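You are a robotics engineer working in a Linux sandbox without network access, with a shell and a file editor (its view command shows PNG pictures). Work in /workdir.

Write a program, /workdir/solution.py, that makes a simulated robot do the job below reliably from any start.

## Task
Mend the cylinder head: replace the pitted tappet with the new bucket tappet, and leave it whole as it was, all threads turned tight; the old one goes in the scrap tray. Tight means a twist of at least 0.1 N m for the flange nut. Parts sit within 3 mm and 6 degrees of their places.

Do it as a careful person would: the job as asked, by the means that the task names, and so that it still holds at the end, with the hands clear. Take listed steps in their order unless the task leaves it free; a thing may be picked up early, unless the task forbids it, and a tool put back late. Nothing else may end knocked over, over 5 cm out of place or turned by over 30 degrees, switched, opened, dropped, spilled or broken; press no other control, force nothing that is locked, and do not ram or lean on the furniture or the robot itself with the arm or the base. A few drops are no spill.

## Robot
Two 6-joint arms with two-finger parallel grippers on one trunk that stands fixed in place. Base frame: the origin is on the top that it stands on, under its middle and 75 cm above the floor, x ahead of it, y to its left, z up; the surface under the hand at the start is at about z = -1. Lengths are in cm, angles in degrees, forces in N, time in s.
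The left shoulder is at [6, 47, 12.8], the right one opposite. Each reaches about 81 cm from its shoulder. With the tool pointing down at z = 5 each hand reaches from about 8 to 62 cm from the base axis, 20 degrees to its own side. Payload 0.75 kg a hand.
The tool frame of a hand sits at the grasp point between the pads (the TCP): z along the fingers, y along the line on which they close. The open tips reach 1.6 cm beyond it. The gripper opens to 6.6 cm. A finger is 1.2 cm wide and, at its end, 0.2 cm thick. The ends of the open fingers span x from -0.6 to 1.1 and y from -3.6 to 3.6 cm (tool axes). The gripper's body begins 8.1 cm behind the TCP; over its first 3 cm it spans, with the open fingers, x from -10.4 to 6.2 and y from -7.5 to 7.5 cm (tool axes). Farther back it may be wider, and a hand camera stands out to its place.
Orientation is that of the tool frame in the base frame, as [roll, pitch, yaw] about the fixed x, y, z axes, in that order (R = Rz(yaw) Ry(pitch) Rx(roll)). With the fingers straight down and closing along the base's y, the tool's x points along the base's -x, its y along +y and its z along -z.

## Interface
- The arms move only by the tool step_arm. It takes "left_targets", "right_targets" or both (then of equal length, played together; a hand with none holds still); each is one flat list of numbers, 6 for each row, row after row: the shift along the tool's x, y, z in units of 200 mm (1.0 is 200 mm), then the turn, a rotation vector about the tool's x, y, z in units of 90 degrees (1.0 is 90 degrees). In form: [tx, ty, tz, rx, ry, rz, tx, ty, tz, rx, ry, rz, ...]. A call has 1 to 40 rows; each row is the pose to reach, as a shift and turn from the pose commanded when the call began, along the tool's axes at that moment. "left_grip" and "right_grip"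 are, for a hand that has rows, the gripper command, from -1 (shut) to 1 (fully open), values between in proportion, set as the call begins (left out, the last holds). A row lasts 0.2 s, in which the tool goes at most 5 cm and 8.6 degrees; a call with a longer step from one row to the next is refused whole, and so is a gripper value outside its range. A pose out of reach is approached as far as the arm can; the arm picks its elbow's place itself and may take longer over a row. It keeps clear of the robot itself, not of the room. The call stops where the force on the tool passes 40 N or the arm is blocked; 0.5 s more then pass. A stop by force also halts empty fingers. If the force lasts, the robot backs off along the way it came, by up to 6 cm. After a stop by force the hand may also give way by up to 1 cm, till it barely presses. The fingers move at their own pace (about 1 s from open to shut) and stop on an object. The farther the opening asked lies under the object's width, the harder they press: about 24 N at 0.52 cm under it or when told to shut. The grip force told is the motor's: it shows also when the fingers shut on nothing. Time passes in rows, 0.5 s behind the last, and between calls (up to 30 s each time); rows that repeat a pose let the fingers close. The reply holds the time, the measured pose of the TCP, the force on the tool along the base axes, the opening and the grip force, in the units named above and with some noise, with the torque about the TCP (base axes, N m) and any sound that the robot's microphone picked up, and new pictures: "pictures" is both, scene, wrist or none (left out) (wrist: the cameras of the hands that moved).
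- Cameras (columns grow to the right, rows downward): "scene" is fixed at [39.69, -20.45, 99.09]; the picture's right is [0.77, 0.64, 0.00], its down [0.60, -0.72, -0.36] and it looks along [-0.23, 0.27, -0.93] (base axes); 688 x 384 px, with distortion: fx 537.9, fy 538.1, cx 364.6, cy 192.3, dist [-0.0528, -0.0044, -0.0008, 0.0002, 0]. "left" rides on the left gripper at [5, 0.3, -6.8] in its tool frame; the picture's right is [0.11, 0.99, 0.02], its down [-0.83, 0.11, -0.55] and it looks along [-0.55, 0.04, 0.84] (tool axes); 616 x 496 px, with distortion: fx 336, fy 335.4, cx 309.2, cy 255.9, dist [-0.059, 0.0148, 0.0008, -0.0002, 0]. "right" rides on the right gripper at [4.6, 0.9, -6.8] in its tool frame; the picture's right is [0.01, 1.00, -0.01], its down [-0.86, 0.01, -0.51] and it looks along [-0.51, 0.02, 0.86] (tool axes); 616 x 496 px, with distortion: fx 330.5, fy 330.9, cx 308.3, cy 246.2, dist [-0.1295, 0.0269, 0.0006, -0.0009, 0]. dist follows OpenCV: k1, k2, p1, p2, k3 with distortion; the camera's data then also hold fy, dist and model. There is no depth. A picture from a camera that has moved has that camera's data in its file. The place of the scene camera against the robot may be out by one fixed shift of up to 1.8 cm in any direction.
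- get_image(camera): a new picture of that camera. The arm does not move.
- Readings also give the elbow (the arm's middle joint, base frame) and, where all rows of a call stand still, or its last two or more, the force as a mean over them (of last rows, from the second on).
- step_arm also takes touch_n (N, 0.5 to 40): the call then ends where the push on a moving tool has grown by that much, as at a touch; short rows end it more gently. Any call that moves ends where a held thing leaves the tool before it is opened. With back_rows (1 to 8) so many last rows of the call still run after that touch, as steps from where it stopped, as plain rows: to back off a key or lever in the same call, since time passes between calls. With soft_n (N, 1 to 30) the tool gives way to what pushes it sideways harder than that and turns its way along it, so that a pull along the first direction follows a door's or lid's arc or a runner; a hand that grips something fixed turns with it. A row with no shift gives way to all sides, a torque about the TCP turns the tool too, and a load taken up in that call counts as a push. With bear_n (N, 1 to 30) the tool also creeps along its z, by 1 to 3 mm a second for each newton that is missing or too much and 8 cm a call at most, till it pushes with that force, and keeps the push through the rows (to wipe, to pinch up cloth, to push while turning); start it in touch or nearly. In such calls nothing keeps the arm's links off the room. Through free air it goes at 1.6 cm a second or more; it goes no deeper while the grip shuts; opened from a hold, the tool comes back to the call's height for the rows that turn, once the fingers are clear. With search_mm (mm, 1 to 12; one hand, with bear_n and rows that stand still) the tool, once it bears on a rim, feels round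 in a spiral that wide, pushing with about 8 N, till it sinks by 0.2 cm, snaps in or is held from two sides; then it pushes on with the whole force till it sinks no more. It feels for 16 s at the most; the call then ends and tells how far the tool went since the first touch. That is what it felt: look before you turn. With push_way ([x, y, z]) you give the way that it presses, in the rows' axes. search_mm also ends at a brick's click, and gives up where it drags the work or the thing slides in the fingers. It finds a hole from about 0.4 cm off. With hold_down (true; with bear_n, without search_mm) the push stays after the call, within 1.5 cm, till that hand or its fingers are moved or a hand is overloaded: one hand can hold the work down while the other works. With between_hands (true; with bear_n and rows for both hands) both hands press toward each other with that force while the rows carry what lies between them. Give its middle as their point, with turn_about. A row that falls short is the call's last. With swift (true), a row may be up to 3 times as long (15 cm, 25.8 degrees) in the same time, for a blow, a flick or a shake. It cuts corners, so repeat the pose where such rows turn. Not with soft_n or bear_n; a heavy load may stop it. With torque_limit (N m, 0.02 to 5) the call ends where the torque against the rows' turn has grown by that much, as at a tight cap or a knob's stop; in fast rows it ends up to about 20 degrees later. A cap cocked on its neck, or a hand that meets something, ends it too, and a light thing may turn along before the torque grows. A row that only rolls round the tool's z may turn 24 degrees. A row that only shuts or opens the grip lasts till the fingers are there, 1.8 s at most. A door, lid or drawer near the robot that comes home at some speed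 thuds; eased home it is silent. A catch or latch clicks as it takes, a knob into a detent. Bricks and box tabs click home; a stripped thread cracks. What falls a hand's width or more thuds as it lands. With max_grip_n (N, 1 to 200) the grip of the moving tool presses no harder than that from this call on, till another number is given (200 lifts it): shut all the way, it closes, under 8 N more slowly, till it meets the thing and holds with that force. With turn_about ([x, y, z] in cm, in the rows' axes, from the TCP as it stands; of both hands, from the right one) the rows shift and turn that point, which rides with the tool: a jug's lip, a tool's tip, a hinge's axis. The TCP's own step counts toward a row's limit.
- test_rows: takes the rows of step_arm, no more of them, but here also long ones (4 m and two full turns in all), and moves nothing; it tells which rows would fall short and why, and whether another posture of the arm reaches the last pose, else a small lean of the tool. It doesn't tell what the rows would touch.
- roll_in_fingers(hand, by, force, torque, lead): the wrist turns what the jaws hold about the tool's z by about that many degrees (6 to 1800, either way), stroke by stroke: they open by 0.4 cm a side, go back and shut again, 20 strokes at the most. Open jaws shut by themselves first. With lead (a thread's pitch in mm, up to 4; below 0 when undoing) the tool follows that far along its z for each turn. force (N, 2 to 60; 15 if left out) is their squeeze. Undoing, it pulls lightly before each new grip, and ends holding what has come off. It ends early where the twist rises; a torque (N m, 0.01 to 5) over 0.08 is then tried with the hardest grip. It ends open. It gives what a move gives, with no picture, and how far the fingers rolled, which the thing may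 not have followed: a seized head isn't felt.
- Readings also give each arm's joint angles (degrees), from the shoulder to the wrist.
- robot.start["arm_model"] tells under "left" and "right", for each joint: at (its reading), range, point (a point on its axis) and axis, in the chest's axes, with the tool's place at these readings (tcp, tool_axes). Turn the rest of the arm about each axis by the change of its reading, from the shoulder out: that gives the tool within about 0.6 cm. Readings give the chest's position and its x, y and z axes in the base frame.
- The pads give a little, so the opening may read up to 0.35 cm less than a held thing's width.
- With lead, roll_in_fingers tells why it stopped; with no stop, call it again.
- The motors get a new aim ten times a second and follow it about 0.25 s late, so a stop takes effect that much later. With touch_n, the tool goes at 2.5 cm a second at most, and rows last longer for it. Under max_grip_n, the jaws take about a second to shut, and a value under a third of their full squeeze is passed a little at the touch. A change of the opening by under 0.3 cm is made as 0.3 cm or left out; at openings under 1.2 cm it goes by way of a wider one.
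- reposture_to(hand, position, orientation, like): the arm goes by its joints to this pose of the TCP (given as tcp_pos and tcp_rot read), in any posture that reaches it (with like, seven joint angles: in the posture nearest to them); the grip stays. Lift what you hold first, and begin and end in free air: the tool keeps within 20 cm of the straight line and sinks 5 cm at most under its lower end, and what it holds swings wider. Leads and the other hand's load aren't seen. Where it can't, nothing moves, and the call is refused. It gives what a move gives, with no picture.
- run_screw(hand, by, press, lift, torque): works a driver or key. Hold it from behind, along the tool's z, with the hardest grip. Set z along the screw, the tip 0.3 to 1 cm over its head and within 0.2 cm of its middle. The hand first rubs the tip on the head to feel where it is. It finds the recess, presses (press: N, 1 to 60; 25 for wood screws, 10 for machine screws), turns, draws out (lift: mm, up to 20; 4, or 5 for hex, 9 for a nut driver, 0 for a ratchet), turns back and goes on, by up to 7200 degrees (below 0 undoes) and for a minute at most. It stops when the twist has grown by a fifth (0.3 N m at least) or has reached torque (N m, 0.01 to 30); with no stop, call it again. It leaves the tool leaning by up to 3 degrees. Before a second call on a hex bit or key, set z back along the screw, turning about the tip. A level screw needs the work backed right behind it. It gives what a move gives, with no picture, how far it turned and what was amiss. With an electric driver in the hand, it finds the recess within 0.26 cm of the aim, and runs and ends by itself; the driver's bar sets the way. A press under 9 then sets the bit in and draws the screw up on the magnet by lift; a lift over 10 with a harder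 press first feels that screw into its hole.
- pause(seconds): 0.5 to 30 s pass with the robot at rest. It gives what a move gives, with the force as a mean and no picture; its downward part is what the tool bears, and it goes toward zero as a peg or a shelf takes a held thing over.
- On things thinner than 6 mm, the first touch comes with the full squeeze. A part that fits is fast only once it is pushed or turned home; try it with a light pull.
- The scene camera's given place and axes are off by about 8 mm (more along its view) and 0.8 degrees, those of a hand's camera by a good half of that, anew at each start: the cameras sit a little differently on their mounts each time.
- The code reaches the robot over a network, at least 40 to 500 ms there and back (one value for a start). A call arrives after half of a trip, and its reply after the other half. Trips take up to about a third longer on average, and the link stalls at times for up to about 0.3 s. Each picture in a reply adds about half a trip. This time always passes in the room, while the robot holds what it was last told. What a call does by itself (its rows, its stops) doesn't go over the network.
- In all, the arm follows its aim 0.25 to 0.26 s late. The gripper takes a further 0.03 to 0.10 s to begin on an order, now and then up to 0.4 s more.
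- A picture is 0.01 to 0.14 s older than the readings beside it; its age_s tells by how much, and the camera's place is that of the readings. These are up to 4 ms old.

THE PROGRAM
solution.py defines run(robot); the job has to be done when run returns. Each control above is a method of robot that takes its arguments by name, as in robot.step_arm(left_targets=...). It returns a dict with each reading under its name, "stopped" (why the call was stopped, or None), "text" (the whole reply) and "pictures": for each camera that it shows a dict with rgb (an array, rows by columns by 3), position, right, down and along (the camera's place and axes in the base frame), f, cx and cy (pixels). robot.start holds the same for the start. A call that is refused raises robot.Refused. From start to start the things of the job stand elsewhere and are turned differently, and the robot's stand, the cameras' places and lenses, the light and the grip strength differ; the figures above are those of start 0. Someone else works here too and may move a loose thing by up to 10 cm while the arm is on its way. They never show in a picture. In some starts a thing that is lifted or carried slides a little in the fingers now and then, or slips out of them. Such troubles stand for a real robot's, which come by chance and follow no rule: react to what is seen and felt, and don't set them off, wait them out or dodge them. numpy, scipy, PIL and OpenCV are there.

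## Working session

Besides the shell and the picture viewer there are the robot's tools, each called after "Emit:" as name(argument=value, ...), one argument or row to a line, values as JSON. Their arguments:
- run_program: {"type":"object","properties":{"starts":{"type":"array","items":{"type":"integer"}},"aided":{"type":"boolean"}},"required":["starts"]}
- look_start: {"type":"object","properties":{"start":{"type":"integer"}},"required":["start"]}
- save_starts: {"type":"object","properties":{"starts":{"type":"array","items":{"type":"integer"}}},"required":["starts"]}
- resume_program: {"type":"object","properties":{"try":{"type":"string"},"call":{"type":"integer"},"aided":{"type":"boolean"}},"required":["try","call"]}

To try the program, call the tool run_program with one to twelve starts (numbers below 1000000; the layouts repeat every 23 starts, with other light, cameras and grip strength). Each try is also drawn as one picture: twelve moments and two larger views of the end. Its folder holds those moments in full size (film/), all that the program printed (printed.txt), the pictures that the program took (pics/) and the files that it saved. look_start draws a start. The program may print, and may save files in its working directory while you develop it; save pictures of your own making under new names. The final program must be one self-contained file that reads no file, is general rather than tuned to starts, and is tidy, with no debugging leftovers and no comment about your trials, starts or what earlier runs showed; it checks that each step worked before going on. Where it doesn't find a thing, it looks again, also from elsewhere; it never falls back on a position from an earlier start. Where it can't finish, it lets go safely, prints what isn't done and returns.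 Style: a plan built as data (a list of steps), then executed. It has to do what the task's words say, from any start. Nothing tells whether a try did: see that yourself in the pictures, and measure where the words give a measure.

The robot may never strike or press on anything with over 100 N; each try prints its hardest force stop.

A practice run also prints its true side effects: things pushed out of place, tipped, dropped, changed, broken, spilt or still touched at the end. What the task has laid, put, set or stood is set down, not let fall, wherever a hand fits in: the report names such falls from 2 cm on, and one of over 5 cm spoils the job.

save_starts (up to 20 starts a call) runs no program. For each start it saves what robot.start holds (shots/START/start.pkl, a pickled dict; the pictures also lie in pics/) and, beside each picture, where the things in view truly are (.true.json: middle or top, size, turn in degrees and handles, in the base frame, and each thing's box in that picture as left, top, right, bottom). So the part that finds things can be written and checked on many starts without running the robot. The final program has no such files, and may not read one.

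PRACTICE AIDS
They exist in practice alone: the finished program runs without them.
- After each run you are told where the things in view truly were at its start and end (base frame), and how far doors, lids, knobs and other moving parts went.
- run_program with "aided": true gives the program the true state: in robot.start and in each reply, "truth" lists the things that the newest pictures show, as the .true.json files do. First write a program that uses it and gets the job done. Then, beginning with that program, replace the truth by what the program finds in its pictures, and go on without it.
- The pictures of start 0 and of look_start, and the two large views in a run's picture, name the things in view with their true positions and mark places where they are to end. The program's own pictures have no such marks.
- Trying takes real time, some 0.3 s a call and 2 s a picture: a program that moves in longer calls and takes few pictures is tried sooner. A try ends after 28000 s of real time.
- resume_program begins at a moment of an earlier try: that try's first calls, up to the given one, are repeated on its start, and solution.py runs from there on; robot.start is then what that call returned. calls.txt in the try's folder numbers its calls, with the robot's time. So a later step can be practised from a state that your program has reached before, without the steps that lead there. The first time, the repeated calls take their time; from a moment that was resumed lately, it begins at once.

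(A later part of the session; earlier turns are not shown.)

```bash
cd /workdir && cat src/70_hands*
```

```text
# ---------------------------------------------------------------------------------------------------- handling

AROUND = np.r_[np.zeros((1, 3)), 11 * circle(5), 24 * circle(8)]


def count_near(spot, others):
    return sum(norm((spot - other)[:2]) < 1.5 for other in others)


class Hands(Workplace):
    """Finding, taking, carrying and seating parts."""
    CLEAR_MATCH = 0.5

    def match(self, view, part, poses, reach):
        """The pose of a resting part, within reach of the given ones, that agrees best with a view, and how well."""
        steps = np.arange(-reach, reach + 0.01, 0.15)
        pose = best_match(view, part.shape, poses, grid(steps, steps, [0]).reshape(-1, 3))
        rocking = [5, 0.5] if part.kind is SHAFT else [0.01, 0.01]
        return fit_shape(view, part.shape, pose, [1, 1, 0.05, *rocking, 10], turn("z", yaw_of(pose)))

    def sight(self, view, part, reach):
        """Tells whether a view shows a resting part about where it is thought to be, and notes its exact pose."""
        pose, score = self.match(view, part, part.swivelled(part.pose), reach)
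        trace_part("  sight", self, view, part, pose, "score", score, "moved", pose[:3, 3] - part.position)
        part.pose, part.state = (pose, LOOSE) if score > self.CLEAR_MATCH else (part.pose, LOST)
        return part.state == LOOSE

    def check_seated(self, view, part):
        """See whether a part is in its place, rests just over it or is not there."""
        steps = np.arange(-0.3, 0.31, 0.15)
        shifts = grid(steps, steps, np.arange(0, part.kind.entry, 0.15)).reshape(-1, 3)
        turns = range(0, 60, 10) if part.kind is NUT else [0]
        pose = best_match(view, part.shape, [part.home @ frame(axes=turn("z", yaw)) for yaw in turns], shifts,
                          norm(shifts * (FLAT * (0.5 if part.round else 0.15) + 0.03 * UP), axis=1))
        pose, score = fit_shape(view, part.shape, pose, [0.05, 0.05, 0.3, 2, 1, 2], self.head.axes)
        trace_part("  seated", self, view, part, pose, "score", score)
        if score < self.CLEAR_MATCH - 0.05:
            part.state = LOST
        elif part.kind is NUT or norm((pose - part.home)[:3, 3]) < 0.3 and askew(pose, part.home) < 6:
            part.pose, part.state = part.home, FITTED
        else:
            part.pose, part.state = pose, UNSEATED

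    def without_others(self, view, part):
        for other in self.parts.values() if view else ():
            if other is not part and other.state != LOST:
                view.cover(carry(other.pose, other.shape.points))
        return view

    def candidates(self, views, part, rests, middle, reach):
        """The spots of the bench and the deck on which the views suggest that a part lies, best first."""
        steps = [np.arange(-limit, limit, 0.3) for limit in np.broadcast_to(reach, 2)]
        found = search(views, part.shape, [pose for rest in rests for pose in part.lying(*rest)],
                       self.bench.floor(grid(steps[0] + middle[0], steps[1] + middle[1], [0])[:, :, 0]),
                       partial(self.bench.promise, part), 0.6 * (len(views) > 1))
        taken = [other.position for other in self.parts.values() if other.state == LOOSE]
        spots = []
        for score, pose in found:
            spot = self.bench.floor(carry(pose, part.waist))
            if count_near(spot, taken + spots) == 0 and count_near(spot, part.misses) < 2:
                spots.append(spot)
                trace("  candidate", part.name, score, spot, tilt_of(pose)) if len(spots) < 4 else None
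        return spots

    def flange_seen(self, views, pose):
        """How clearly views show the flange of a camshaft that has this pose."""
        flange, shifts = flange_shape(self.head.size), grid([-0.2, 0, 0.2], [-0.2, 0, 0.2], [0]).reshape(-1, 3)
        return sum(edge_scores(view, view.edge_maps(2), flange, pose, shifts).max() ** 2 for view in views if view)

    def right_way_round(self, pose, view):
        """The camshaft's lobes look alike either way round, so look at both its ends."""
        poses = [pose, pose @ frame(axes=turn("z", 180))]
        ends = [carry(each, self.head.size * FLANGE) for each in poses]
        views = [view] + [self.look_at(self.nearest_arm(end), end, 20) for end in ends]
        return max(poses, key=partial(self.flange_seen, views))

    def recognise(self, part, spot):
        """Look at a spot from above and from the side; tells whether the part lies there, and notes on which face."""
        arm, distance = self.nearest_arm(spot), 15 + 0.7 * part.kind.block[0]
        above = self.without_others(self.look_at(arm, spot + UP, distance) or self.look_at(arm, spot + UP, 26), part)
        if above is None:
            return False
        guesses = [self.match(above, part, frame(spot) @ poses, 1.5) for rest in part.kind.rests
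                   for poses in np.array_split(part.lying(*rest), 2) if len(poses)]
        pose, score = max(guesses, key=lambda guess: guess[1])
        trace_part("  recognise", self, above, part, pose, "scores", [(round(tilt_of(p)), round(s, 2)) for p, s in guesses])
        if score < self.CLEAR_MATCH - 0.08:
            return False
        across = unit(np.cross(pose[:3, 1], UP))
        aside = self.without_others(self.look_at(arm, carry(pose, part.waist), distance, across), part) or above
        verdicts = []
        for first, score in guesses:
            pose, again = self.match(aside, part, part.swivelled(first), 0.6)
            evidence = sum(len(part.shape.seen(pose, view)[0]) * (value - 0.4) for view, value in ((above, score), (aside, again)))
            verdicts.append((evidence * (1 + 0.08 * pose[:3, 2] @ part.pose[:3, 2]), (score + again) / 2, pose))
        evidence, score, pose = max(verdicts, key=lambda verdict: verdict[0])
        trace_part("  verdict", self, aside, part, pose, "scores", [(round(tilt_of(p)), round(e), round(s, 2)) for e, s, p in verdicts])
        if score > self.CLEAR_MATCH and evidence > 15:
            part.pose, part.state = self.right_way_round(pose, above) if part.kind is SHAFT else pose, LOOSE
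        return part.state == LOOSE

    def find(self, part):
        """Search around the place where a part was last known to be."""
        if part.home is not None and norm((part.pose - part.home)[:2, 3]) < 2:
            view = self.look_at(self.nearest_arm(part.position), part.home[:3, 3], 15)
            if view:
                self.check_seated(view, part)
        for point in self.bench.floor(part.position + AROUND):
            if part.state == LOST and (self.head.covers(point) or self.bench.openness(point[None])[0] > 0.25):
                view = self.without_others(self.look_at(self.nearest_arm(point), point + UP, 27), part)
                if view:
                    any(self.recognise(part, spot) for spot in self.candidates([view], part, part.kind.rests, point, 18)[:2])
        if part.state == LOST:
            raise Trouble(f"the {part.name} was not found")

    def check_hold(self, arm):
        """See how the part lies in the fingers now."""
        part, view = arm.load, self.look(arm)
        view.covered = np.zeros_like(view.covered)
        last, axes = view.tool @ arm.in_hand, view.tool[:3, :3]
        pad = view.tool @ frame(PAD)
        slides = grid(np.arange(-0.9, 0.91, 0.15), [0], np.arange(-0.6, 1.21, 0.15)).reshape(-1, 3)
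        fits = [fit_shape(view, part.shape, last, [0.1, 0.05, 0.05, 1, 1.5, 1], axes)]
        for tilts in np.array_split(np.arange(-30, 31, 2 if part.kind is SHAFT else 6), 3):
            slid = best_match(view, part.shape, [pad @ frame(axes=turn("y", tilt)) @ inv(pad) @ last for tilt in tilts],
                              slides @ axes.T, 0.002 * np.abs(tilts)[:, None] + 0.08 * norm(slides, axis=1))
            fits.append(fit_shape(view, part.shape, slid, [0.2, 0.05, 0.1, 1, 3, 1], axes))
        maps = view.edge_maps(0)
        odds = [np.log1p(explained(view, maps, part.shape, pose)) - 0.008 * askew(pose, last) for pose, _ in fits]
        pose, score = fits[np.argmax(np.add(odds, [0.1, 0, 0, 0]))]
        trace_part("  hold", self, view, part, pose, "score", score, "slid", axes.T @ (pose - last)[:3, 3], np.degrees(axes.T @ rotation_vector(pose[:3, :3] @ last[:3, :3].T)))
        if score > self.CLEAR_MATCH - 0.08:
            arm.in_hand = inv(view.tool) @ pose
        part.pose = view.tool @ arm.in_hand

    def holder(self, part):
        return next((arm for arm in self.arms if arm.load is part), None)

    def close_on(self, arm, part, goal):
        """Lower the fingers and shut them; on the camshaft, right beside a lobe, which keeps its heavy end up."""
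        arm.move(goal, 0.4)
        arm.settle(goal, 0.13, 0.18, 3)
        if part.kind is SHAFT:
            arm.stay(grip=SHAFT.width * part.size + 0.3)
            arm.settle(shifted(goal, 0.18 * part.pose[:3, 0]), 0.08, 0.2, 3)
        arm.stay(grip=0, look=True)
        self.look(arm)
        if abs(arm.opening + 0.1 - part.kind.width * part.size) > 0.3 + 0.25 * fallen(part.pose):
            trace("  opening", arm.opening)
            self.let_go(arm, part)
            part.note_miss()
            raise Trouble(f"the fingers did not close on the {part.name}")
        self.note_load(arm, part)

    def note_load(self, arm, part):
        """The pads have drawn the part to the middle and square to them."""
        in_hand = inv(arm.pose) @ part.pose
        faces = {CAP: [0, 1, 0], SHAFT: [0, 1, 1]}.get(part.kind, UP if abs(in_hand[1, 2]) > 0.7 else FLAT)
        normal = in_hand[:3, :3] @ unit(in_hand[1, :3] * faces)
        arm.in_hand = frame(in_hand[:3, 3] * [1, 0, 1], rotation(np.cross(normal, [0, 1, 0])) @ in_hand[:3, :3])
        if part.kind is NUT and not fallen(part.pose):
            arm.in_hand = arm.in_hand @ frame(axes=turn("z", wrap(yaw_of(inv(arm.in_hand)), 60)))
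        arm.load, arm.held_width, part.state = part, arm.opening, HELD
        self.check_hold(arm)

    def let_go(self, arm, part):
        """Ease the push, open the fingers and rise."""
        arm.load = None
        arm.move(arm.pose)
        arm.stay(grip=max(part.kind.opening, arm.opening + 0.6))
        arm.move(shifted(arm.pose, 3.5 * UP), 1.0, look=True)
        return self.look(arm)

    def fitting_costs(self, arm, part):
        """The holds with which a part can be taken from its place or put there, their leans and their costs."""
        holds, leans = part.holds(part.kind.lean)
        return holds, leans, 0.01 * np.abs(leans) + self.costs(arm, part.home @ holds, part.kind.opening, spare=part)

    def take_out(self, part, preferred):
        """Grip a part in its place on the head and lift it clear."""
        choices = {arm: self.fitting_costs(arm, part) for arm in self.arms}
        arm = min(self.arms, key=lambda arm: choices[arm][2].min() + 0.3 * (arm is not preferred))
        holds, _, costs = choices[arm]
        goal = part.pose @ holds[costs.argmin()]
        trace(" take_out", part.name, arm.side, "cost", costs.min(), "yaw", yaw_of(goal), "lean", between(goal[:3, 2], -UP))
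        above = shifted(goal, (part.kind.depth + part.kind.block[3] + 0.7) * UP)
        self.travel(arm, shifted(above, max(0, self.head.at(0, 0, 8.2)[2] - above[2, 3]) * UP), part.kind.opening, True)
        self.look(arm)
        if arm.position[2] > above[2, 3] + 1.5:
            arm.settle(frame([*goal[:2, 3], arm.position[2]], goal[:3, :3]), 0.2, 1.0)
            arm.move(above, 1.0, look=True)
            self.look(arm)
        arm.settle(above, 0.12, 0.3)
        self.close_on(arm, part, goal)
        arm.move(shifted(arm.pose, (part.kind.entry + 1.2) * UP), 0.3, look=True)
        self.check_hold(arm)

    def pick(self, arm, part, hold):
        """Pick a part off the bench; False if it turns out to lie otherwise than was thought."""
        low = part.kind.depth + part.kind.block[3] / 2 + 0.8 + fallen(part.pose)
        for height, reach in ((4.0, 1.5), (low, 0.45)):
            before = part.pose
            self.travel(arm, shifted(part.pose @ hold, height * UP), part.kind.opening, True)
            if not self.sight(self.look(arm), part, reach):
                raise Trouble(f"the {part.name} is no longer where it was")
            if askew(part.pose, before) > 15 and not part.round:
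                return False
        goal = part.pose @ hold
        arm.settle(shifted(goal, low * UP), 0.1, 0.3)
        self.close_on(arm, part, goal)
        arm.move(shifted(arm.pose, 2 * UP), 0.7)
        return True

    def fetch(self, part, holds, extras, limit):
        """Pick up a loose part in the easiest way, given each arm's extra costs; None if no way is easy enough."""
        for _ in range(3):
            cost, index, arm = min(((*self.cheapest(arm, part.pose @ holds, part.kind.opening, extra, spare=part), arm)
                                    for arm, extra in extras.items()), key=lambda choice: choice[0])
            trace(" fetch", part.name, arm.side, "cost", cost, "yaw", yaw_of(part.pose @ holds[index]), "lean", between(holds[index][:3, 2], -UP))
            if cost > limit:
                return None
            if self.pick(arm, part, holds[index]):
                return arm
        raise Trouble(f"the {part.name} does not stay as it was seen")

    def take_anyhow(self, part, preferred):
        """Get a part into a hand; over one that has fallen, the hand leans toward its top if there is room for that."""
        holds = part.waist_holds() if fallen(part.pose) else part.holds(STEEPEST_LEAN)[0]
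        slants = tilt_of(holds).max() - tilt_of(holds)
        extra = 0.008 * slants + 0.8 * fallen(part.pose) * (slants > 3)
        arm = self.holder(part) or self.fetch(part, holds, {arm: extra + 0.3 * (arm is not preferred) for arm in self.arms}, 2.8)
        if arm is None:
            part.note_miss()
            raise Trouble(f"the {part.name} lies out of reach")
        return arm

    def room_for(self, part, poses):
        """How much bare bench is left round a part in each pose, and how far it is from the edge or something large."""
        centres, radius = part.footprint()
        points = self.bench.floor(carry_each(poses, centres))
        room, edge = self.bench.room(points)
        for other in self.parts.values():
            if other.state == LOOSE:
                room = np.minimum(room, other.distance(points))
        return room.min(axis=1) - radius, edge.min(axis=1)

    @staticmethod
    def landing(arm):
        """The axes in which the held part is let go of, to tip onto the most upright face that a lean allows."""
        axes = down(arm.yaw) @ arm.in_hand[:3, :3]
        slant, tilts = tilt_of(axes), [tilt for tilt, _ in arm.load.kind.rests]
        rest = next((tilt for tilt in tilts if slant < tilt + 2.1 * STEEPEST_LEAN), tilts[-1])
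        return rotation(unit(np.cross(axes[:, 2], UP)) * np.radians(min(slant - rest, STEEPEST_LEAN + 2))) @ axes

    def free_place(self, arm, taker):
        """A pose for the held part on bare bench, where the given arm can take it again."""
        part, landing = arm.load, self.landing(arm)
        spots = self.bench.cells[::2, ::2][self.bench.bare[::2, ::2]]
        turns = np.arange(-180, 180, 15 if part.kind is SHAFT else 30)
        places = np.array([frame(spot) for spot in spots])[:, None] @ [frame(axes=turn("z", angle)) for angle in turns]
        places = places.reshape(-1, 4, 4)
        poses = places @ part.laid(np.zeros(3), landing)
        room, edge = self.room_for(part, poses)
        extra = (0.06 * np.maximum(0, 3.5 - room) ** 2 + 0.025 * np.maximum(0, 10 - edge) + 9 * (room < 0.8)
                 + sum(0.0025 * norm(places[:, :2, 3] - near[:2], axis=1) for near in (self.head.position, arm.position))
                 + 0.0003 * np.resize(np.abs(turns), len(poses)))
        if taker is arm:
            extra += 0.015 * np.maximum(0, 14 - np.abs(places[:, 1, 3]))
        else:
            extra += taker.chain.strain(np.array([pad_at(spot + UP, bearing(spot - taker.base), -part.kind.lean / 2)
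                                                  for spot in spots])).repeat(len(turns))
        tools = [poses @ inv(arm.in_hand)]
        if fallen(landing):
            yaw, lean = (180, -STEEPEST_LEAN) if arm.in_hand[0, 2] > 0 else (0, STEEPEST_LEAN)
            tools.append(places @ pad_at(UP, bearing(landing[:, 2]) + yaw, lean))
        cost, index = self.cheapest(arm, np.stack(tools, axis=1), part.kind.opening, extra)
        trace(" free_place", part.name, poses[index][:3, 3], yaw_of(poses[index]), "tilt", tilt_of(landing), "room", room[index], "cost", cost)
        if cost > 9:
            raise Trouble(f"there is no room for the {part.name} on the bench")
        return poses[index]

    def press(self, arm, goal, pace=0.25, look=False):
        """Push down a little beyond a pose; tells how far above it the tool stays."""
        arm.move(shifted(goal, -0.45 * UP), pace, pressing=True, look=look)
        trace("  press", arm.position - goal[:3, 3], arm.reading("contact_force"), arm.reply["stopped"])
        return arm.position[2] - goal[2, 3]

    def set_down(self, arm, pose):
        """Lower the held part until it stands, and let go; tells whether it is then seen there."""
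        part = arm.load
        goal = pose @ inv(arm.in_hand)
        self.travel(arm, shifted(goal, UP))
        unloaded = arm.push
        for lower in np.arange(0, 1.3, 0.3):
            if self.press(arm, shifted(goal, -lower * UP)) > -0.22 or arm.push > max(unloaded, 5) + 8:
                break
        part.state = LOST
        view = self.let_go(arm, part)
        if tilt_of(pose) > 8:
            return self.recognise(part, self.bench.floor(carry(part.pose, part.waist)))
        part.pose = frame(part.position, turn("z", yaw_of(part.pose)))
        return self.sight(view, part, 0.9)

    def park(self, arm, taker):
        """Stand the held part on a free place, after a look that the place is still free."""
        part = arm.load
        for _ in range(5):
            pose, in_hand = self.free_place(arm, taker), arm.in_hand
            self.travel(arm, shifted(pose @ inv(in_hand), 6 * UP), look=True)
            self.check_hold(arm)
            self.bench.revise(self.look_past(arm))
            if self.room_for(part, pose[None])[0][0] > 0.5 and askew(in_hand, arm.in_hand) < 6:
                break
        if not self.set_down(arm, pose):
            raise Trouble(f"the {part.name} does not stand where it was put")

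    def set_right(self, part):
        """Bring a part that has fallen onto the bench and upright, by a quarter turn with each grip."""
        for _ in range(6):
            arm = self.holder(part)
            if not (arm and fallen(down() @ arm.in_hand[:3, :3])
                    or part.state == LOOSE and (fallen(part.pose) or self.head.covers(part.position))):
                return
            arm = self.take_anyhow(part, self.nearest_arm(part.position))
            self.park(arm, arm)
        raise Trouble(f"the {part.name} does not come to stand upright")

    def fitting_pose(self, arm):
        """The pose in which the held part is best put in its place, and its cost; a round part goes in at any turn."""
        part = arm.load
        turns = range(0, 360, 15) if part.round else [0]
        poses = np.array([part.home @ frame(axes=turn("z", angle)) for angle in turns])
        cost, index = self.cheapest(arm, poses @ inv(arm.in_hand), part.kind.opening)
        return poses[index], cost

    def holds_well(self, arm):
        kind = arm.load.kind
        return (between(arm.in_hand[2, :3], -UP) < kind.lean + 9 and abs(arm.in_hand[0, 3] - kind.aside) < 0.4 + kind.aside
                and self.fitting_pose(arm)[1] < 1.7)

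    def take_for_fitting(self, part, arms):
        """Get a part into a hand as it must be held to go in its place, by way of a better place if need be."""
        taker, extras = self.nearest_arm(part.home[:3, 3]), {}
        if self.holder(part) in arms and self.holds_well(self.holder(part)):
            return self.holder(part)
        for arm in arms:
            holds, leans, costs = self.fitting_costs(arm, part)
            extras[arm] = np.array([costs[leans == lean].min() for lean in leans]) if part.round else costs
        for limit in (0.8, 1.3, 1.7):
            arm = not self.holder(part) and self.fetch(part, holds, extras, limit)
            if arm:
                return arm
            self.park(self.take_anyhow(part, taker), taker)
        raise Trouble(f"the {part.name} cannot be gripped for fitting")

    def hover(self, arm, pose, within, aside=np.zeros(3)):
        """Bring the held part to just above its pose on the head; aside keeps it off a neighbour on its way down."""
        part = arm.load
        low = shifted(pose, (part.kind.entry * part.size + 0.5) * UP)
        high = shifted(pose, (self.head.at(0, 0, STUD_TOP + 1.5)[2] + part.height - pose[2, 3]) * UP + aside)
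        if norm((part.pose - pose)[:2, 3]) > 0.7 or askew(part.pose, pose) > 6:
            self.travel(arm, high @ inv(arm.in_hand), look=True)
            self.check_hold(arm)
            if not self.holds_well(arm):
                raise Trouble(f"the {part.name} has turned in the fingers")
            arm.settle(high @ inv(arm.in_hand), 0.2, 0.6)
        arm.move(shifted(low, aside / 2) @ inv(arm.in_hand), 0.8, look=True)
        self.check_hold(arm)
        arm.settle(low @ inv(arm.in_hand), within, 0.25, 8)
        trace("  hover", part.name, (part.pose - low)[:3, 3], askew(part.pose, low))

    def seat(self, arm, aside):
        """Lower the held part into its place, feeling for the way in where it does not go by itself."""
        part, pose = arm.load, self.fitting_pose(arm)[0]
        entry = part.kind.entry * part.size
        for attempt in range(5):
            self.hover(arm, pose, 0.06, aside * (attempt == 0))
            goal = pose @ inv(arm.in_hand)
            if self.press(arm, shifted(goal, (entry - 0.6) * UP), 0.2) > 0.05:
                arm.stay(2, bear_n=6, search_mm=3)
                trace("  searched", arm.position - goal[:3, 3], arm.reply["stopped"])
                if arm.position[2] - goal[2, 3] > entry - 0.55:
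                    continue
            for height in np.arange(0, entry - 0.6, 0.8)[::-1]:
                if height < arm.position[2] - goal[2, 3] and self.press(arm, shifted(goal, height * UP)) > 0.25:
                    break
            self.check_hold(arm)
            if part.position[2] - pose[2, 3] < 0.35:
                part.state = LOST
                self.check_seated(self.let_go(arm, part), part)
                return
        arm.move(shifted(arm.pose, (entry + 1) * UP), 0.5)
        self.park(arm, arm)
```

```bash
cd /workdir && cat src/80_steps*
```

```text
# ---------------------------------------------------------------------------------------------------- the nuts

PITCH, FREE_RISE = 0.125, 0.73
TIGHT = 0.13


class NutTurner:
    """A hand that turns one nut on its stud, stroke by stroke; way is 1 to undo it and -1 to do it up."""
    LONG, SHORT = 120, 60

    def __init__(self, hands, nut, way):
        self.hands, self.nut, self.way = hands, nut, way
        self.arm = hands.nearest_arm(nut.home[:3, 3])
        self.rise = self.top = FREE_RISE * nut.size
        self.yaw = self.stroke_start(hands.head.yaw + 90)

    def stroke_start(self, flats):
        """The tool's yaw on the nut's flats from which a stroke stays clear of the wrist's limit and of the mast."""
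        middle = -10 * self.arm.sign - self.way * self.LONG / 2
        return middle + wrap(flats - middle, 60)

    def on_nut(self, above=0.0):
        rise = np.clip(self.rise, 0, self.top)
        return frame(self.nut.home[:3, 3] + (rise + above + TIP - NUT.depth) * UP, down(self.yaw))

    def gauge(self):
        """See how high the nut sits on its stud and how it is turned."""
        nut, view = self.nut, self.hands.look(self.arm)
        shifts = grid([0], [-0.14, -0.07, 0, 0.07, 0.14], np.arange(-0.1, 1.1, 0.1)).reshape(-1, 3)
        pose = best_match(view, nut.shape, [nut.home @ frame(axes=turn("z", yaw)) for yaw in range(0, 60, 6)],
                          shifts @ turn("z", self.arm.yaw).T)
        pose, score = fit_shape(view, nut.shape, pose, [0.02, 0.1, 0.5, 0.5, 0.5, 10], turn("z", self.arm.yaw))
        trace_part("  gauge", self.hands, view, nut, pose, "score", score)
        if score < Hands.CLEAR_MATCH - 0.05:
            nut.state = LOST
            raise Trouble(f"the {nut.name} is not seen on its stud")
        nut.pose = frame([*nut.home[:2, 3], pose[2, 3]], turn("z", yaw_of(pose)))
        return pose[2, 3] - nut.home[2, 3]

    def engage(self):
        """Bring the open fingers down beside the nut's flats."""
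        self.hands.travel(self.arm, self.on_nut(2.0), NUT.opening, True)
        self.rise = float(np.clip(self.gauge(), 0, self.top))
        self.yaw = self.stroke_start(yaw_of(self.nut.pose))
        self.arm.settle(self.on_nut(1.4), 0.12, 0.3)
        self.arm.move(self.on_nut(), 0.4)

    def check_grip(self):
        if self.arm.opening < 0.7 * NUT.width:
            self.hands.let_go(self.arm, self.nut)
            raise Trouble(f"the fingers came off the {self.nut.name}")

    def stroke(self, firm):
        """Go back to the flats, grip and turn; tells whether the twist ended it.

        A firm stroke is short and slow, with the nut in the middle of the pads, which lies beside the tool's axis.
        """
        arm, degrees = self.arm, self.way * (self.SHORT if firm else self.LONG)
        if abs(self.yaw - arm.yaw) > 3 or arm.opening < 2:
            arm.spin(self.yaw - arm.yaw, grip=NUT.opening)
        goal = shifted(self.on_nut(), -0.25 * firm * down(self.yaw + degrees / 3)[:, 0])
        arm.settle(goal, 0.13 if firm else 0.22, 0.18, 4)
        self.rise += PITCH * degrees / 360
        options = {"torque_limit": TIGHT} if self.way < 0 else {}
        reply = arm.spin(degrees, (self.on_nut() - goal)[2, 3], 6 if firm else 23.9, grip=0, **options)
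        trace("  stroke", firm, arm.position - goal[:3, 3], "rise", self.rise, "turned", arm.yaw - self.yaw, "open", arm.opening, "T", arm.reading("torque")[2], (reply["stopped"] or "")[25:60])
        self.check_grip()
        if reply["stopped"]:
            self.yaw = self.stroke_start(arm.yaw)
        return "torque grew" in (reply["stopped"] or "")

    def comes_off(self):
        """Pull lightly, a little at a time; tells whether the nut follows till it is clear of its stud."""
        arm, held = self.arm, self.arm.pose
        for aim in np.arange(0.45, 2.0, 0.45):
            arm.move(shifted(held, aim * UP), 0.3, pressing=True)
            risen = arm.position[2] - held[2, 3]
            trace("  lift test", aim, risen, self.rise, arm.push)
            self.check_grip()
            if risen > 1.0:
                return True
            if aim - risen > np.interp(-arm.push, [11, 12, 17], [0.9, 0.25, 0]):
                break
        arm.move(held)
        return False

    def undo(self):
        arm, nut = self.arm, self.nut
        self.engage()
        for count in range(30):
            self.stroke(firm=count == 0)
            held = arm.pose
            if self.rise > self.top - 0.06 and self.comes_off():
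                nut.pose = arm.pose @ inv(held) @ frame(nut.home[:3, 3] + self.top * UP, turn("z", yaw_of(held)))
                self.hands.note_load(arm, nut)
                return
        self.hands.let_go(arm, nut)
        raise Trouble(f"the {nut.name} does not come off")

    def start(self):
        """Set the held nut on its stud and turn it, till a pull shows that the thread has taken it."""
        arm, nut = self.arm, self.nut
        for attempt in range(7):
            pose = nut.home @ frame(axes=turn("z", self.yaw - yaw_of(nut.home @ inv(arm.in_hand))))
            self.hands.hover(arm, pose, 0.07)
            self.hands.press(arm, shifted(pose @ inv(arm.in_hand), (self.top + 0.25) * UP), 0.15)
            if norm((nut.pose - pose)[:2, 3]) > 0.11 + 0.03 * attempt:
                continue
            arm.spin(-self.LONG, -PITCH * self.LONG / 360, 12)
            if not self.comes_off():
                arm.load, nut.pose, nut.state = None, nut.home, FITTED
                self.rise -= PITCH * self.LONG / 360
                return
        raise Trouble(f"the {nut.name} does not go onto its thread")

    def do_up(self):
        """Turn the nut until the twist rises; gives the number of strokes that this took."""
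        for count in range(1, 45):
            if self.stroke(firm=self.rise < 0.15) and self.rise < 0.4:
                return count
        self.hands.let_go(self.arm, self.nut)
        raise Trouble(f"the {self.nut.name} does not get tight")

    def wring(self):
        """Go on by a degree or two at a time, till the wrist holds a twist that is well above tight."""
        for _ in range(8):
            self.arm.spin(-1.5)
            trace("  wring", self.arm.yaw, self.arm.reading("torque")[2], self.arm.opening, self.arm.reading("contact_force"))
            self.check_grip()
            if self.arm.reading("torque")[2] > 2 * TIGHT:
                return

    def leave(self):
        self.hands.let_go(self.arm, self.nut)
        if self.gauge() > 0.22:
            raise Trouble(f"the {self.nut.name} is not down on its cap")


# ---------------------------------------------------------------------------------------------------- the repair

NUTS = ["first nut", "second nut", "third nut", "fourth nut"]
CAPS = ["first bearing cap", "second bearing cap"]


class Repair(Hands):
    """The steps of the repair. Each can be tried again from wherever it broke off."""

    def add_part(self, name, kind, *place):
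        self.parts[name] = Part(name, kind, self.head.size, frame(self.head.at(*place), self.head.axes))
        return self.parts[name]

    def survey(self):
        self.views, self.calibration = [], None
        for arm in self.arms:
            self.calibrate(arm)
        self.head = max((Head(self.head.position, self.head.yaw - half, self.head.size) for half in (0, 180)),
                        key=lambda head: self.flange_seen(self.views, frame(head.at(0, 0, AXIS_HEIGHT), head.axes)))
        self.bench = Bench(self.head, self.views)
        for name, place in zip(NUTS, product(BEARINGS, (-STUD_SPAN, STUD_SPAN))):
            self.add_part(name, NUT, *place, NUT_TOP)
        for name, bearing_x in zip(CAPS, BEARINGS):
            self.add_part(name, CAP, bearing_x, 0, CAP_TOP)
        self.add_part("camshaft", SHAFT, 0, 0, AXIS_HEIGHT)
        trace_survey(self)

    def find_spare(self, name):
        if name not in self.parts:
            new = self.add_part(name, TAPPET, 0, 0, TAPPET_TOP)
            new.home, new.state = None, LOST
            any(self.recognise(new, spot) for spot in self.candidates(self.views, new, TAPPET.rests[:1], [15, 0], [35, 48])[:4])
        self.locate(name)

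    def locate(self, name):
        part = self.parts[name]
        if part.state == LOST:
            self.find(part)
        self.set_right(part)
        return part

    def take_off(self, name):
        part = self.locate(name)
        arm = self.nearest_arm(part.home[:3, 3])
        if part.state == FITTED and part.kind is NUT:
            NutTurner(self, part, 1).undo()
        elif part.state in (FITTED, UNSEATED):
            self.take_out(part, arm)
        if part.state == HELD:
            self.park(self.holder(part), arm)

    def spot_pitted(self, name):
        """The pitted tappet is the one with a rusty top."""
        rust, looks = np.zeros(len(SEATS)), 0
        for along in (-4, 4, 0, -8, 8):
            view = self.look_at(self.nearest_arm(self.head.position), self.head.at(along, 0, TAPPET_TOP), 20)
            if view is None:
                continue
            pixels = view.project(self.head.at(np.array([1.15 * circle(16) + [seat, 0, TAPPET_TOP] for seat in SEATS])))
            warmth = view.sample(pixels, np.ascontiguousarray(self.bench.tints(view).real)) * view.shows(pixels)
            rust, looks = np.maximum(rust, np.percentile(warmth, 60, axis=1)), looks + 1
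            trace("  rust", rust)
            if looks > 1 and rust.max() > np.sort(rust)[-2] + 0.12:
                self.add_part(name, TAPPET, SEATS[rust.argmax()], 0, TAPPET_TOP)
                return
        raise Trouble("no tappet looks pitted")

    def look_for_tray(self, arms):
        """Find the tray where it last was, or around that place; False if these arms see it nowhere."""
        middle = self.head.at(0, 0, -DECK_HEIGHT) if self.bench.tray is None else self.bench.tray
        for point in middle + AROUND:
            view = self.look_at(min(arms, key=lambda arm: norm(arm.base - point)), point, 25)
            seen = view and self.bench.find_tray([view])
            trace("  tray", point, seen)
            if seen is not None:
                self.bench.tray = seen
                return True
        return False

    def tray_pose(self, arm):
        """The pose in which the held part is best stood in the tray; None if that is out of the arm's reach."""
        shifts, turns = np.r_[np.zeros((1, 3)), circle(6)], range(0, 360, 15)
        poses = np.array([arm.load.laid(self.bench.tray + shift, turn("z", yaw) @ self.landing(arm))
                          for shift in shifts for yaw in turns])
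        extra = 0.1 * norm(shifts, axis=1).repeat(len(turns))
        cost, index = self.cheapest(arm, poses @ inv(arm.in_hand), TAPPET.opening, extra)
        trace(" tray_pose", arm.side, self.bench.tray, cost)
        return poses[index] if cost < (2.0 if arm is self.nearest_arm(self.bench.tray) else 0.9) else None

    def draw_out(self, name):
        old = self.parts[name]
        if old.state == LOST:
            with suppress(Trouble):
                self.find(old)
        if old.state in (FITTED, UNSEATED):
            self.take_out(old, self.nearest_arm(old.position if self.bench.tray is None else self.bench.tray))

    def scrap(self, name):
        old = self.parts[name]
        if self.bench.tray is None and not self.look_for_tray([self.holder(old)] if old.state == HELD else self.arms):
            raise Trouble("the scrap tray was not found")
        for _ in range(7):
            if old.state == LOST:
                self.find(old)
            if old.state == LOOSE and self.bench.in_tray(carry(old.pose, old.waist), 5.5):
                return
            before = self.bench.tray
            arm = self.take_anyhow(old, self.nearest_arm(before))
            if self.tray_pose(arm) is None or not self.look_for_tray([arm]):
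                self.park(arm, self.nearest_arm(before))
            elif norm(self.bench.tray - before) < 2 and self.tray_pose(arm) is not None:
                self.check_hold(arm)
                self.set_down(arm, self.tray_pose(arm))
        raise Trouble(f"the {name} did not get into the tray")

    def put_back(self, name, aside=np.zeros(3)):
        part = self.locate(name)
        if part.state == UNSEATED:
            self.take_out(part, self.busy)
        if part.state != FITTED:
            self.seat(self.take_for_fitting(part, self.arms), aside)
        if part.state != FITTED:
            raise Trouble(f"the {name} does not sit in its place")

    def fit_tappet(self, name, old_name):
        home = self.parts[name].home = self.parts[old_name].home
        gap = min((self.head.local(home[:3, 3])[0] - bearing_x for bearing_x in BEARINGS), key=abs)
        self.put_back(name, 0.3 * np.sign(gap) * self.head.axes[:, 0])

    def screw_on(self, name):
        """A nut that is found at the very top of its stud may not be in the thread, and is set on anew."""
        nut = self.locate(name)
        turner = NutTurner(self, nut, -1)
        if nut.state == FITTED:
            turner.engage()
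            if turner.rise > turner.top - 0.15:
                NutTurner(self, nut, 1).undo()
        if nut.state != FITTED:
            self.take_for_fitting(nut, [turner.arm])
            turner.start()
        turner.do_up()
        turner.leave()

    def tighten(self, name):
        """A tight nut resists a fresh grip on its flats from the first stroke on."""
        turner = NutTurner(self, self.locate(name), -1)
        turner.engage()
        turner.rise = 0.0
        strokes = turner.do_up()
        turner.wring()
        turner.leave()
        if strokes > 1:
            raise Trouble(f"the {name} still turns")

    def withdraw(self):
        if self.busy:
            self.travel(self.busy, self.home(self.busy), look=True)

    def break_off(self):
        """Set down what a hand still holds, on a free place or else right where it is, and take the hands clear."""
        for arm in self.arms:
            with suppress(*MISHAPS):
                if arm.load:
                    self.park(arm, arm)
            with suppress(*MISHAPS):
                if arm.load:
                    arm.move(frame(self.bench.floor(arm.position) + TIP * UP, arm.pose[:3, :3]), 1.0, touch_n=15)
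                    self.let_go(arm, arm.load)
        with suppress(*MISHAPS):
            self.withdraw()


@dataclass(frozen=True)
class Step:
    title: str
    action: object
    names: tuple = ()
    blocking: bool = True  # whether the later steps cannot be done without it

    def __str__(self):
        return self.title.format(*self.names)


def for_each(names, title, action, blocking=True):
    return [Step(title, action, (name,), blocking) for name in names]


PLAN = [
    Step("look over the bench", Repair.survey),
    Step("find the {}", Repair.find_spare, ("new tappet",)),
    *for_each(NUTS + CAPS + ["camshaft"], "take the {} off and lay it aside", Repair.take_off),
    Step("find the {}", Repair.spot_pitted, ("pitted tappet",)),
    Step("draw the {} out of its seat", Repair.draw_out, ("pitted tappet",)),
    Step("put the {} in the scrap tray", Repair.scrap, ("pitted tappet",), blocking=False),
    Step("fit the {} in place of the {}", Repair.fit_tappet, ("new tappet", "pitted tappet")),
    *for_each(["camshaft"] + CAPS, "put the {} back", Repair.put_back),
    *for_each(NUTS, "screw the {} on", Repair.screw_on, blocking=False),
    *for_each(NUTS, "turn the {} tight", Repair.tighten, blocking=False),
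    Step("take the hands clear", Repair.withdraw),
]


def perform(repair, step, tries=8):
    """Try a step until it works; gives what went wrong the last time if it never does."""
    mishap = None
    repair.stops.clear()
    for _ in range(tries):
        try:
            trace("STEP", step)
            step.action(repair, *step.names)
            return None
        except MISHAPS as error:
            trace("TROUBLE", error if isinstance(error, Trouble) else "CRASH " + traceback.format_exc())
            mishap = error
    return mishap


def run(robot):
    repair = Repair(robot)
    trace_job(repair)
    undone = []
    for index, step in enumerate(PLAN):
        mishap = perform(repair, step)
        if mishap:
            repair.break_off()
            undone.append(f"{step} ({mishap})")
            if step.blocking:
                undone += map(str, PLAN[index + 1:-1])
                break
    print(f"Not done: {'; '.join(undone)}." if undone else "The head is mended.")
```

```bash
cd /workdir && cat dev/harness.py dev/data.py dev/show.py dev/ed.py dev/sum.sh dev/tr.sh dev/raw.sh dev/build.sh dev/final.py
```

```text
# ---- development harness
import pickle, os, time, sys, types, traceback
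np.set_printoptions(precision=2, suppress=True, linewidth=200, legacy='1.25')
_CALLS=[0]; _LOG=[]
def trace(*a):
    with open('trace.txt','a') as f: print(f'[{_CALLS[0]}]',*[round(float(x),2) if isinstance(x,(float,np.floating)) else x for x in a],file=f)
class Counting:
    def __init__(s,robot): s.r=robot; s.start=robot.start; s.Refused=robot.Refused
    def __getattr__(s,name):
        f=getattr(s.r,name)
        def g(**k):
            try: r=f(**k)
            except s.r.Refused as e:
                trace('REFUSED',name,e); raise
            _CALLS[0]+=1
            h=k.get('hand') or ('left' if 'left_targets' in k else 'right')
            _LOG.append((_CALLS[0],name,k,{a:b for a,b in r.items() if a!='pictures'}))
            with open('raw.txt','a') as o:
                print(_CALLS[0],name,h,{a:(round(b,2) if isinstance(b,float) else b) for a,b in k.items() if 'targets' not in a},r.get('clock'),*[r.get(f'{h}_{n}') for n in('tcp_pos','tcp_rot','contact_force','torque','opening','grasp_force')],r.get('stopped'),
                  [l for l in r['text'].split('\n') if not l.startswith(('left_','right_','clock','chest','left joints allow','right joints allow'))],file=o)
            return r
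        return g
class _P(pickle.Pickler):
    def persistent_id(s,o):
        if isinstance(o,Counting): return 'robot'
        if isinstance(o,Kind): return 'g:'+[n for n in('NUT','CAP','TAPPET','SHAFT') if globals()[n] is o][0]
        if isinstance(o,types.FunctionType) and '<locals>' in o.__qualname__: return 'none'
        if isinstance(o,(type,types.FunctionType)) and globals().get(o.__name__) is o and o.__module__==View.__module__: return 'g:'+o.__name__
        if isinstance(o,np.ndarray) and o.dtype==np.float32 and o.size>100000 and o.ndim>=2 and o.min()>=0 and 20<o.max()<=255.1 and o.shape[2:] in((),(3,)): return ('im',cv2.imencode('.png',np.round(o).astype(np.uint8))[1].tobytes())
class _U(pickle.Unpickler):
    robot=None
    def persistent_load(s,k):
        if isinstance(k,tuple): return cv2.imdecode(np.frombuffer(k[1],np.uint8),-1).astype(np.float32)
        return s.robot if k=='robot' else None if k=='none' else globals()[k[2:]]
def save_state(job,name=None):
    with open(name or f'state_{_CALLS[0]}.pkl','wb') as f: _P(f).dump((job,_CALLS[0]))
def load_state(path,robot=None):
    u=_U(open(path,'rb')); u.robot=robot; job,_CALLS[0]=u.load(); return job
def truth(reply,name,near=None):
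    t=reply.get('truth') or []
    if isinstance(t,dict): t=t.get('things',[])
    t=[x for x in t if x['name']==name]
    if near is not None: t=sorted(t,key=lambda x:norm(np.array(x['centre'])-near))[:1]
    return [(x['centre'],x['yaw'],x.get('tilt')) for x in t]
def dump_log():
    pickle.dump(_LOG,open('log.pkl','wb'))

_VIEWS=[]; _JOB=[None]; _TRUE={}
_NAMES={'nut':'flange nut','cap':'cam bearing cap','aft':'camshaft','new':'bucket tappet','pit':'pitted tappet'}
def _tn(n): return _NAMES[n[:3] if 'tappet' in n else n[-3:]]
def trace_job(job): _JOB[0]=job
def trace_view(v):
    a=v.arm; _VIEWS.append((_CALLS[0],a.side,v.pose,v.tool,v.opening,a.eye,a.load and a.load.name,a.in_hand,{n:(p.pose,p.state) for n,p in _JOB[0].parts.items()}))
def trace_survey(job):
    T={}
    for l in _LOG:
        for t in l[3].get('truth') or []:
            if 'centre' in t: T[t['name'],tuple(t['centre'])]=t
    h=job.head; trace('head',h.position,h.yaw,h.size,'tray',job.bench.tray)
    taps=np.array([t['centre'] for t in T.values() if 'tappet' in t['name'] and t['centre'][2]>5])
    if len(taps):
        caps=np.array([t['centre'] for t in T.values() if 'cap' in t['name']]); nuts=np.array([t['centre'] for t in T.values() if 'nut' in t['name']])
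        P=np.r_[taps,caps,nuts]; L=h.local(P); M=np.array([[x,0] for x in SEATS+BEARINGS]+[[b,y] for b in BEARINGS for y in(-STUD_SPAN,STUD_SPAN)])
        m=M[norm(L[:,None,:2]-M,axis=2).argmin(1)]@[1,1j]; g,o=np.polyfit(m,P[:,:2]@[1,1j],1)
        z=np.mean([taps[:,2].mean()-(TAPPET_TOP-1.265)*h.size,caps[:,2].mean()-(CAP_TOP-.865)*h.size])
        _TRUE['T']=frame(h.position,h.axes)@inv(frame([o.real,o.imag,z],turn('z',np.degrees(np.angle(g)))))
        trace('true shaft yaw',[t['yaw'] for t in T.values() if t['name']=='camshaft'],'true size',abs(g))
    save_state(job,'survey.pkl')
def trace_part(tag,job,view,part,pose,*more):
    h=job.head; c=carry(pose,np.array([-1.585,0,.17])*part.size if part.kind is SHAFT else -part.height/2*UP); out=[]
    if h.covers(c) and part.home is not None: out=['home',h.axes.T@(pose-part.home)[:3,3]]
    else: out=['at',c]
    out+=['tilt',round(between(pose[:3,2],UP),1)]
    if 'T' in _TRUE:
        t=truth(view.arm.reply,_tn(part.name),carry(inv(_TRUE['T']),c))
        if t:
            e=view.tool[:3,:3].T@(c-carry(_TRUE['T'],t[0][0])); dy=wrap(yaw_of(pose)-t[0][1]-yaw_of(_TRUE['T'])-30*(part.kind is NUT),60 if part.kind is NUT else 360)
            out+=['ERR',e,round(dy) if part.kind is not TAPPET else '','ttilt',t[0][2]]
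    trace(tag,part.name,*out,*more)
_run=run
def run(robot):
    robot=Counting(robot)
    try: _run(robot)
    except Exception: trace('CRASH',traceback.format_exc()); print(traceback.format_exc()[-300:])
    finally:
        dump_log(); pickle.dump(_VIEWS,open('views.pkl','wb')); trace('END cpu',time.process_time())
from draw import *
import glob, json
def fixup(job):
    for v in job.views:
        if v.arm: v.covered=finger_mask(v,v.arm.eye)
    return job
def load(k):
    d=glob.glob(f'/workdir/runs/01[78]_start{k}')[0]
    job=fixup(load_state(d+'/state.pkl')); T={}
    for n,name,kw,r in pickle.load(open(d+'/log.pkl','rb')):
        for t in r.get('truth') or []:
            T[(t['name'],tuple(t.get('centre') or t.get('top')))]=t
    return job,list(T.values())
def picture(path):
    j=json.load(open(path[:-4]+'.json')); j['rgb']=cv2.imread(path)[...,::-1]; return j
def old_views():
    d='/workdir/runs/015_start0'; job=fixup(load_state(d+'/state_275.pkl'))
    L=[l for l in pickle.load(open(d+'/log.pkl','rb')) if l[2].get('pictures')]
    out={}
    for l,f in zip(L,sorted(glob.glob(d+'/pics/*.png'))):
        side='left' if 'left' in f else 'right'; arm=job.arms[side=='left']
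        arm.take(dict(l[3],pictures={side:picture(f)})); v=job.look(arm); v.truth=l[3]['truth']; out[int(f.split('/')[-1][:3])]=v
    return job,out
class Rec: pass
def run_views(d,calls=None):
    """job after survey, {call: view} with .truth,.load,.in_hand,.parts ; job.T maps truth to belief frame"""
    d='/workdir/runs/'+d; job=load_state(d+'/survey.pkl'); L=pickle.load(open(d+'/log.pkl','rb'))
    job.bench.__dict__.setdefault('tray',getattr(job,'tray',None)); job.__dict__.setdefault('stops',[]); lib._LOG[:]=L[:lib._CALLS[0]]; t,s=lib.trace,lib.save_state; lib.trace=lib.save_state=lambda *a:None; lib.trace_survey(job); lib.trace,lib.save_state=t,s
    job.T=lib._TRUE.get('T'); files=[f for f in sorted(glob.glob(d+'/pics/*.png'),key=lambda f:int(f.split('/')[-1].split('_')[0])) if not f.split('/')[-1].startswith('000')]
    F={l[0]:(f,l[3]) for l,f in zip([l for l in L if l[2].get('pictures')],files)}; out={}
    for c,side,pose,tool,op,eye,load,ih,parts in pickle.load(open(d+'/views.pkl','rb')):
        if calls is not None and not (calls(c,load,parts) if callable(calls) else c in calls): continue
        if c not in F: continue
        v=View(picture(F[c][0])); v.arm=job.arms[side=='left']; v.pose,v.tool,v.opening=pose,tool,op; v.covered=finger_mask(v,eye)
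        v.truth,v.load,v.in_hand,v.parts,v.reply=F[c][1].get('truth'),load,ih,parts,F[c][1]; out[c]=v
    return job,out
def pic_of(d,call):
    d='/workdir/runs/'+d; files=[f for f in sorted(glob.glob(d+'/pics/*.png'),key=lambda f:int(f.split('/')[-1].split('_')[0])) if not f.split('/')[-1].startswith('000')]
    C=[int(l.split()[0]) for l in open(d+'/raw.txt') if "'pictures'" in l]
    k=max(i for i,c in enumerate(C) if c<=call); return files[k],C[k]
def layout(k):
    lib.Job=Repair; job,T=load(k); job.parts={}; job.busy=None; job.stops=[]
    for v in job.views: v.head=None
    for a in job.arms: a.load=None; a.base=a.chain.points[1]; a.sign=np.sign(a.base[1])
    views=job.views; c,t=job.calibrate,lib.trace_survey
    job.calibrate=lambda arm:setattr(job,'views',views); lib.trace_survey=lambda j:None; job.survey(); lib.trace_survey=t
    return job,T
# show.py run calls... : pictures with believed held part drawn
from data import *
d=sys.argv[1]; calls=[int(c) for c in sys.argv[2:]]; ims=[]; lab=[]
try: job,V=run_views(d,[pic_of(d,c)[1] for c in calls])
except Exception as e: print(e); V={}
for c in calls:
    f,c=pic_of(d,c)
    if c in V:
        v=V[c]; im=canvas(v,1)
        for n,(p,s) in v.parts.items():
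            if s in(HELD,LOOSE):
                kind=NUT if 'nut' in n else CAP if 'cap' in n else SHAFT if 'shaft' in n else TAPPET; sh=kind.form(job.head.size)
                dots(im,v,carry(p,sh.seen(p,v)[0]),(0,255,0) if s==HELD else (255,0,255),1,0.8)
    else: im=cv2.imread(f)
    ims.append(cv2.resize(im,None,fx=.75,fy=.75,interpolation=cv2.INTER_AREA) if len(calls)>4 else im); lab.append(c)
sheet(ims,'/workdir/view/a.png',2 if len(calls)<=4 else 3,lab)
def sub(f,a,b):
    s=open('/workdir/src/'+f).read(); assert s.count(a)==1,(f,a,s.count(a)); open('/workdir/src/'+f,'w').write(s.replace(a,b))
def cut(f,a,b,new):
    s=open('/workdir/src/'+f).read(); i=s.index(a); j=s.index(b,i) if b else len(s); open('/workdir/src/'+f,'w').write(s[:i]+new+s[j:])
#!/bin/sh
for d in $(ls -dv /workdir/runs/$1_start*); do echo "== $(basename $d) $(tail -1 $d/trace.txt)"; grep "TROUBLE\|SHORT\|CRASH\|searched\|REFUSED" $d/trace.txt | sed 's/  */ /g' | cut -c1-120 | uniq -f1 -c | sed 's/  */ /g'| head -${2:-8}; grep "passed its limit" $d/raw.txt | cut -d' ' -f1 | tr '\n' ' ' | sed 's/^\(.\)/ force stops at \1/;s/ $/\n/'; done
#!/bin/sh
# tr.sh run from to
grep -v " look \|  tray \[" /workdir/runs/$1/trace.txt | awk -F'[][]' -v a=$2 -v b=$3 '$2>=a && $2<=b' | sed 's/  */ /g; s/\[ /[/g' | cut -c1-${4:-185}
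#!/bin/sh
awk -v a=$2 -v b=$3 '$1>=a && $1<=b' /workdir/runs/$1/raw.txt | sed "s/step_arm //; s/'pictures': 'wrist'/pic/; s/; the commanded pose is now the measured one//; s/'stops so far[^']*'//; s/None \[\]//" | cut -c1-${4:-220}
#!/bin/sh
cd /workdir; cat src/*.py dev/harness.py > dev/lib.py; cat dev/lib.py "$@" > solution.py; python3 -m py_compile solution.py
#!/usr/bin/env python3
"""clean build: src/*.py without trace lines -> final.py (and solution.py with 'go')"""
import glob,re,sys,py_compile,shutil
text=''.join(open(f).read() for f in sorted(glob.glob('/workdir/src/*.py')))
lines=[l for l in text.split('\n') if not re.match(r'\s*trace(_\w+)?\(',l)]
out='\n'.join(lines).rstrip('\n')+'\n'
assert 'trace' not in out
open('/workdir/dev/final_out.py','w').write(out); py_compile.compile('/workdir/dev/final_out.py',doraise=True)
for i,l in enumerate(out.split('\n')):
    if len(l)>120: print('long',i+1,len(l),l.strip()[:60])
if 'go' in sys.argv: shutil.copy('/workdir/dev/final_out.py','/workdir/solution.py')
```

```bash
cd /workdir && grep -n "STEP\|TROUBLE" runs/026_start32/trace.txt | cut -c1-150 | head -70
```

```text
1:[0] STEP look over the bench
4:[28] STEP find the new tappet
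10:[30] STEP take the first nut off and lay it aside
44:[89] STEP take the second nut off and lay it aside
80:[149] STEP take the third nut off and lay it aside
113:[201] STEP take the fourth nut off and lay it aside
147:[260] STEP take the first bearing cap off and lay it aside
161:[274] STEP take the second bearing cap off and lay it aside
175:[286] STEP take the camshaft off and lay it aside
186:[304] STEP find the pitted tappet
192:[306] STEP draw the pitted tappet out of its seat
197:[311] STEP put the pitted tappet in the scrap tray
200:[312] TROUBLE the pitted tappet slipped out of the fingers
201:[312] STEP put the pitted tappet in the scrap tray
211:[317] TROUBLE the right hand does not get where it should
212:[317] STEP put the pitted tappet in the scrap tray
219:[330] TROUBLE the fingers did not close on the pitted tappet
220:[330] STEP put the pitted tappet in the scrap tray
228:[339] TROUBLE the fingers did not close on the pitted tappet
229:[339] STEP put the pitted tappet in the scrap tray
240:[349] TROUBLE the fingers did not close on the pitted tappet
241:[349] STEP put the pitted tappet in the scrap tray
252:[359] TROUBLE the fingers did not close on the pitted tappet
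253:[359] STEP put the pitted tappet in the scrap tray
263:[371] TROUBLE the fingers did not close on the pitted tappet
264:[371] STEP put the pitted tappet in the scrap tray
275:[380] TROUBLE the fingers did not close on the pitted tappet
277:[381] STEP fit the new tappet in place of the pitted tappet
295:[407] STEP put the camshaft back
311:[428] STEP put the first bearing cap back
330:[448] STEP put the second bearing cap back
349:[466] STEP screw the first nut on
399:[551] STEP screw the second nut on
445:[640] STEP screw the third nut on
492:[729] STEP screw the fourth nut on
542:[819] STEP turn the first nut tight
552:[831] STEP turn the second nut tight
563:[842] STEP turn the third nut tight
573:[852] STEP turn the fourth nut tight
583:[864] STEP take the hands clear
```

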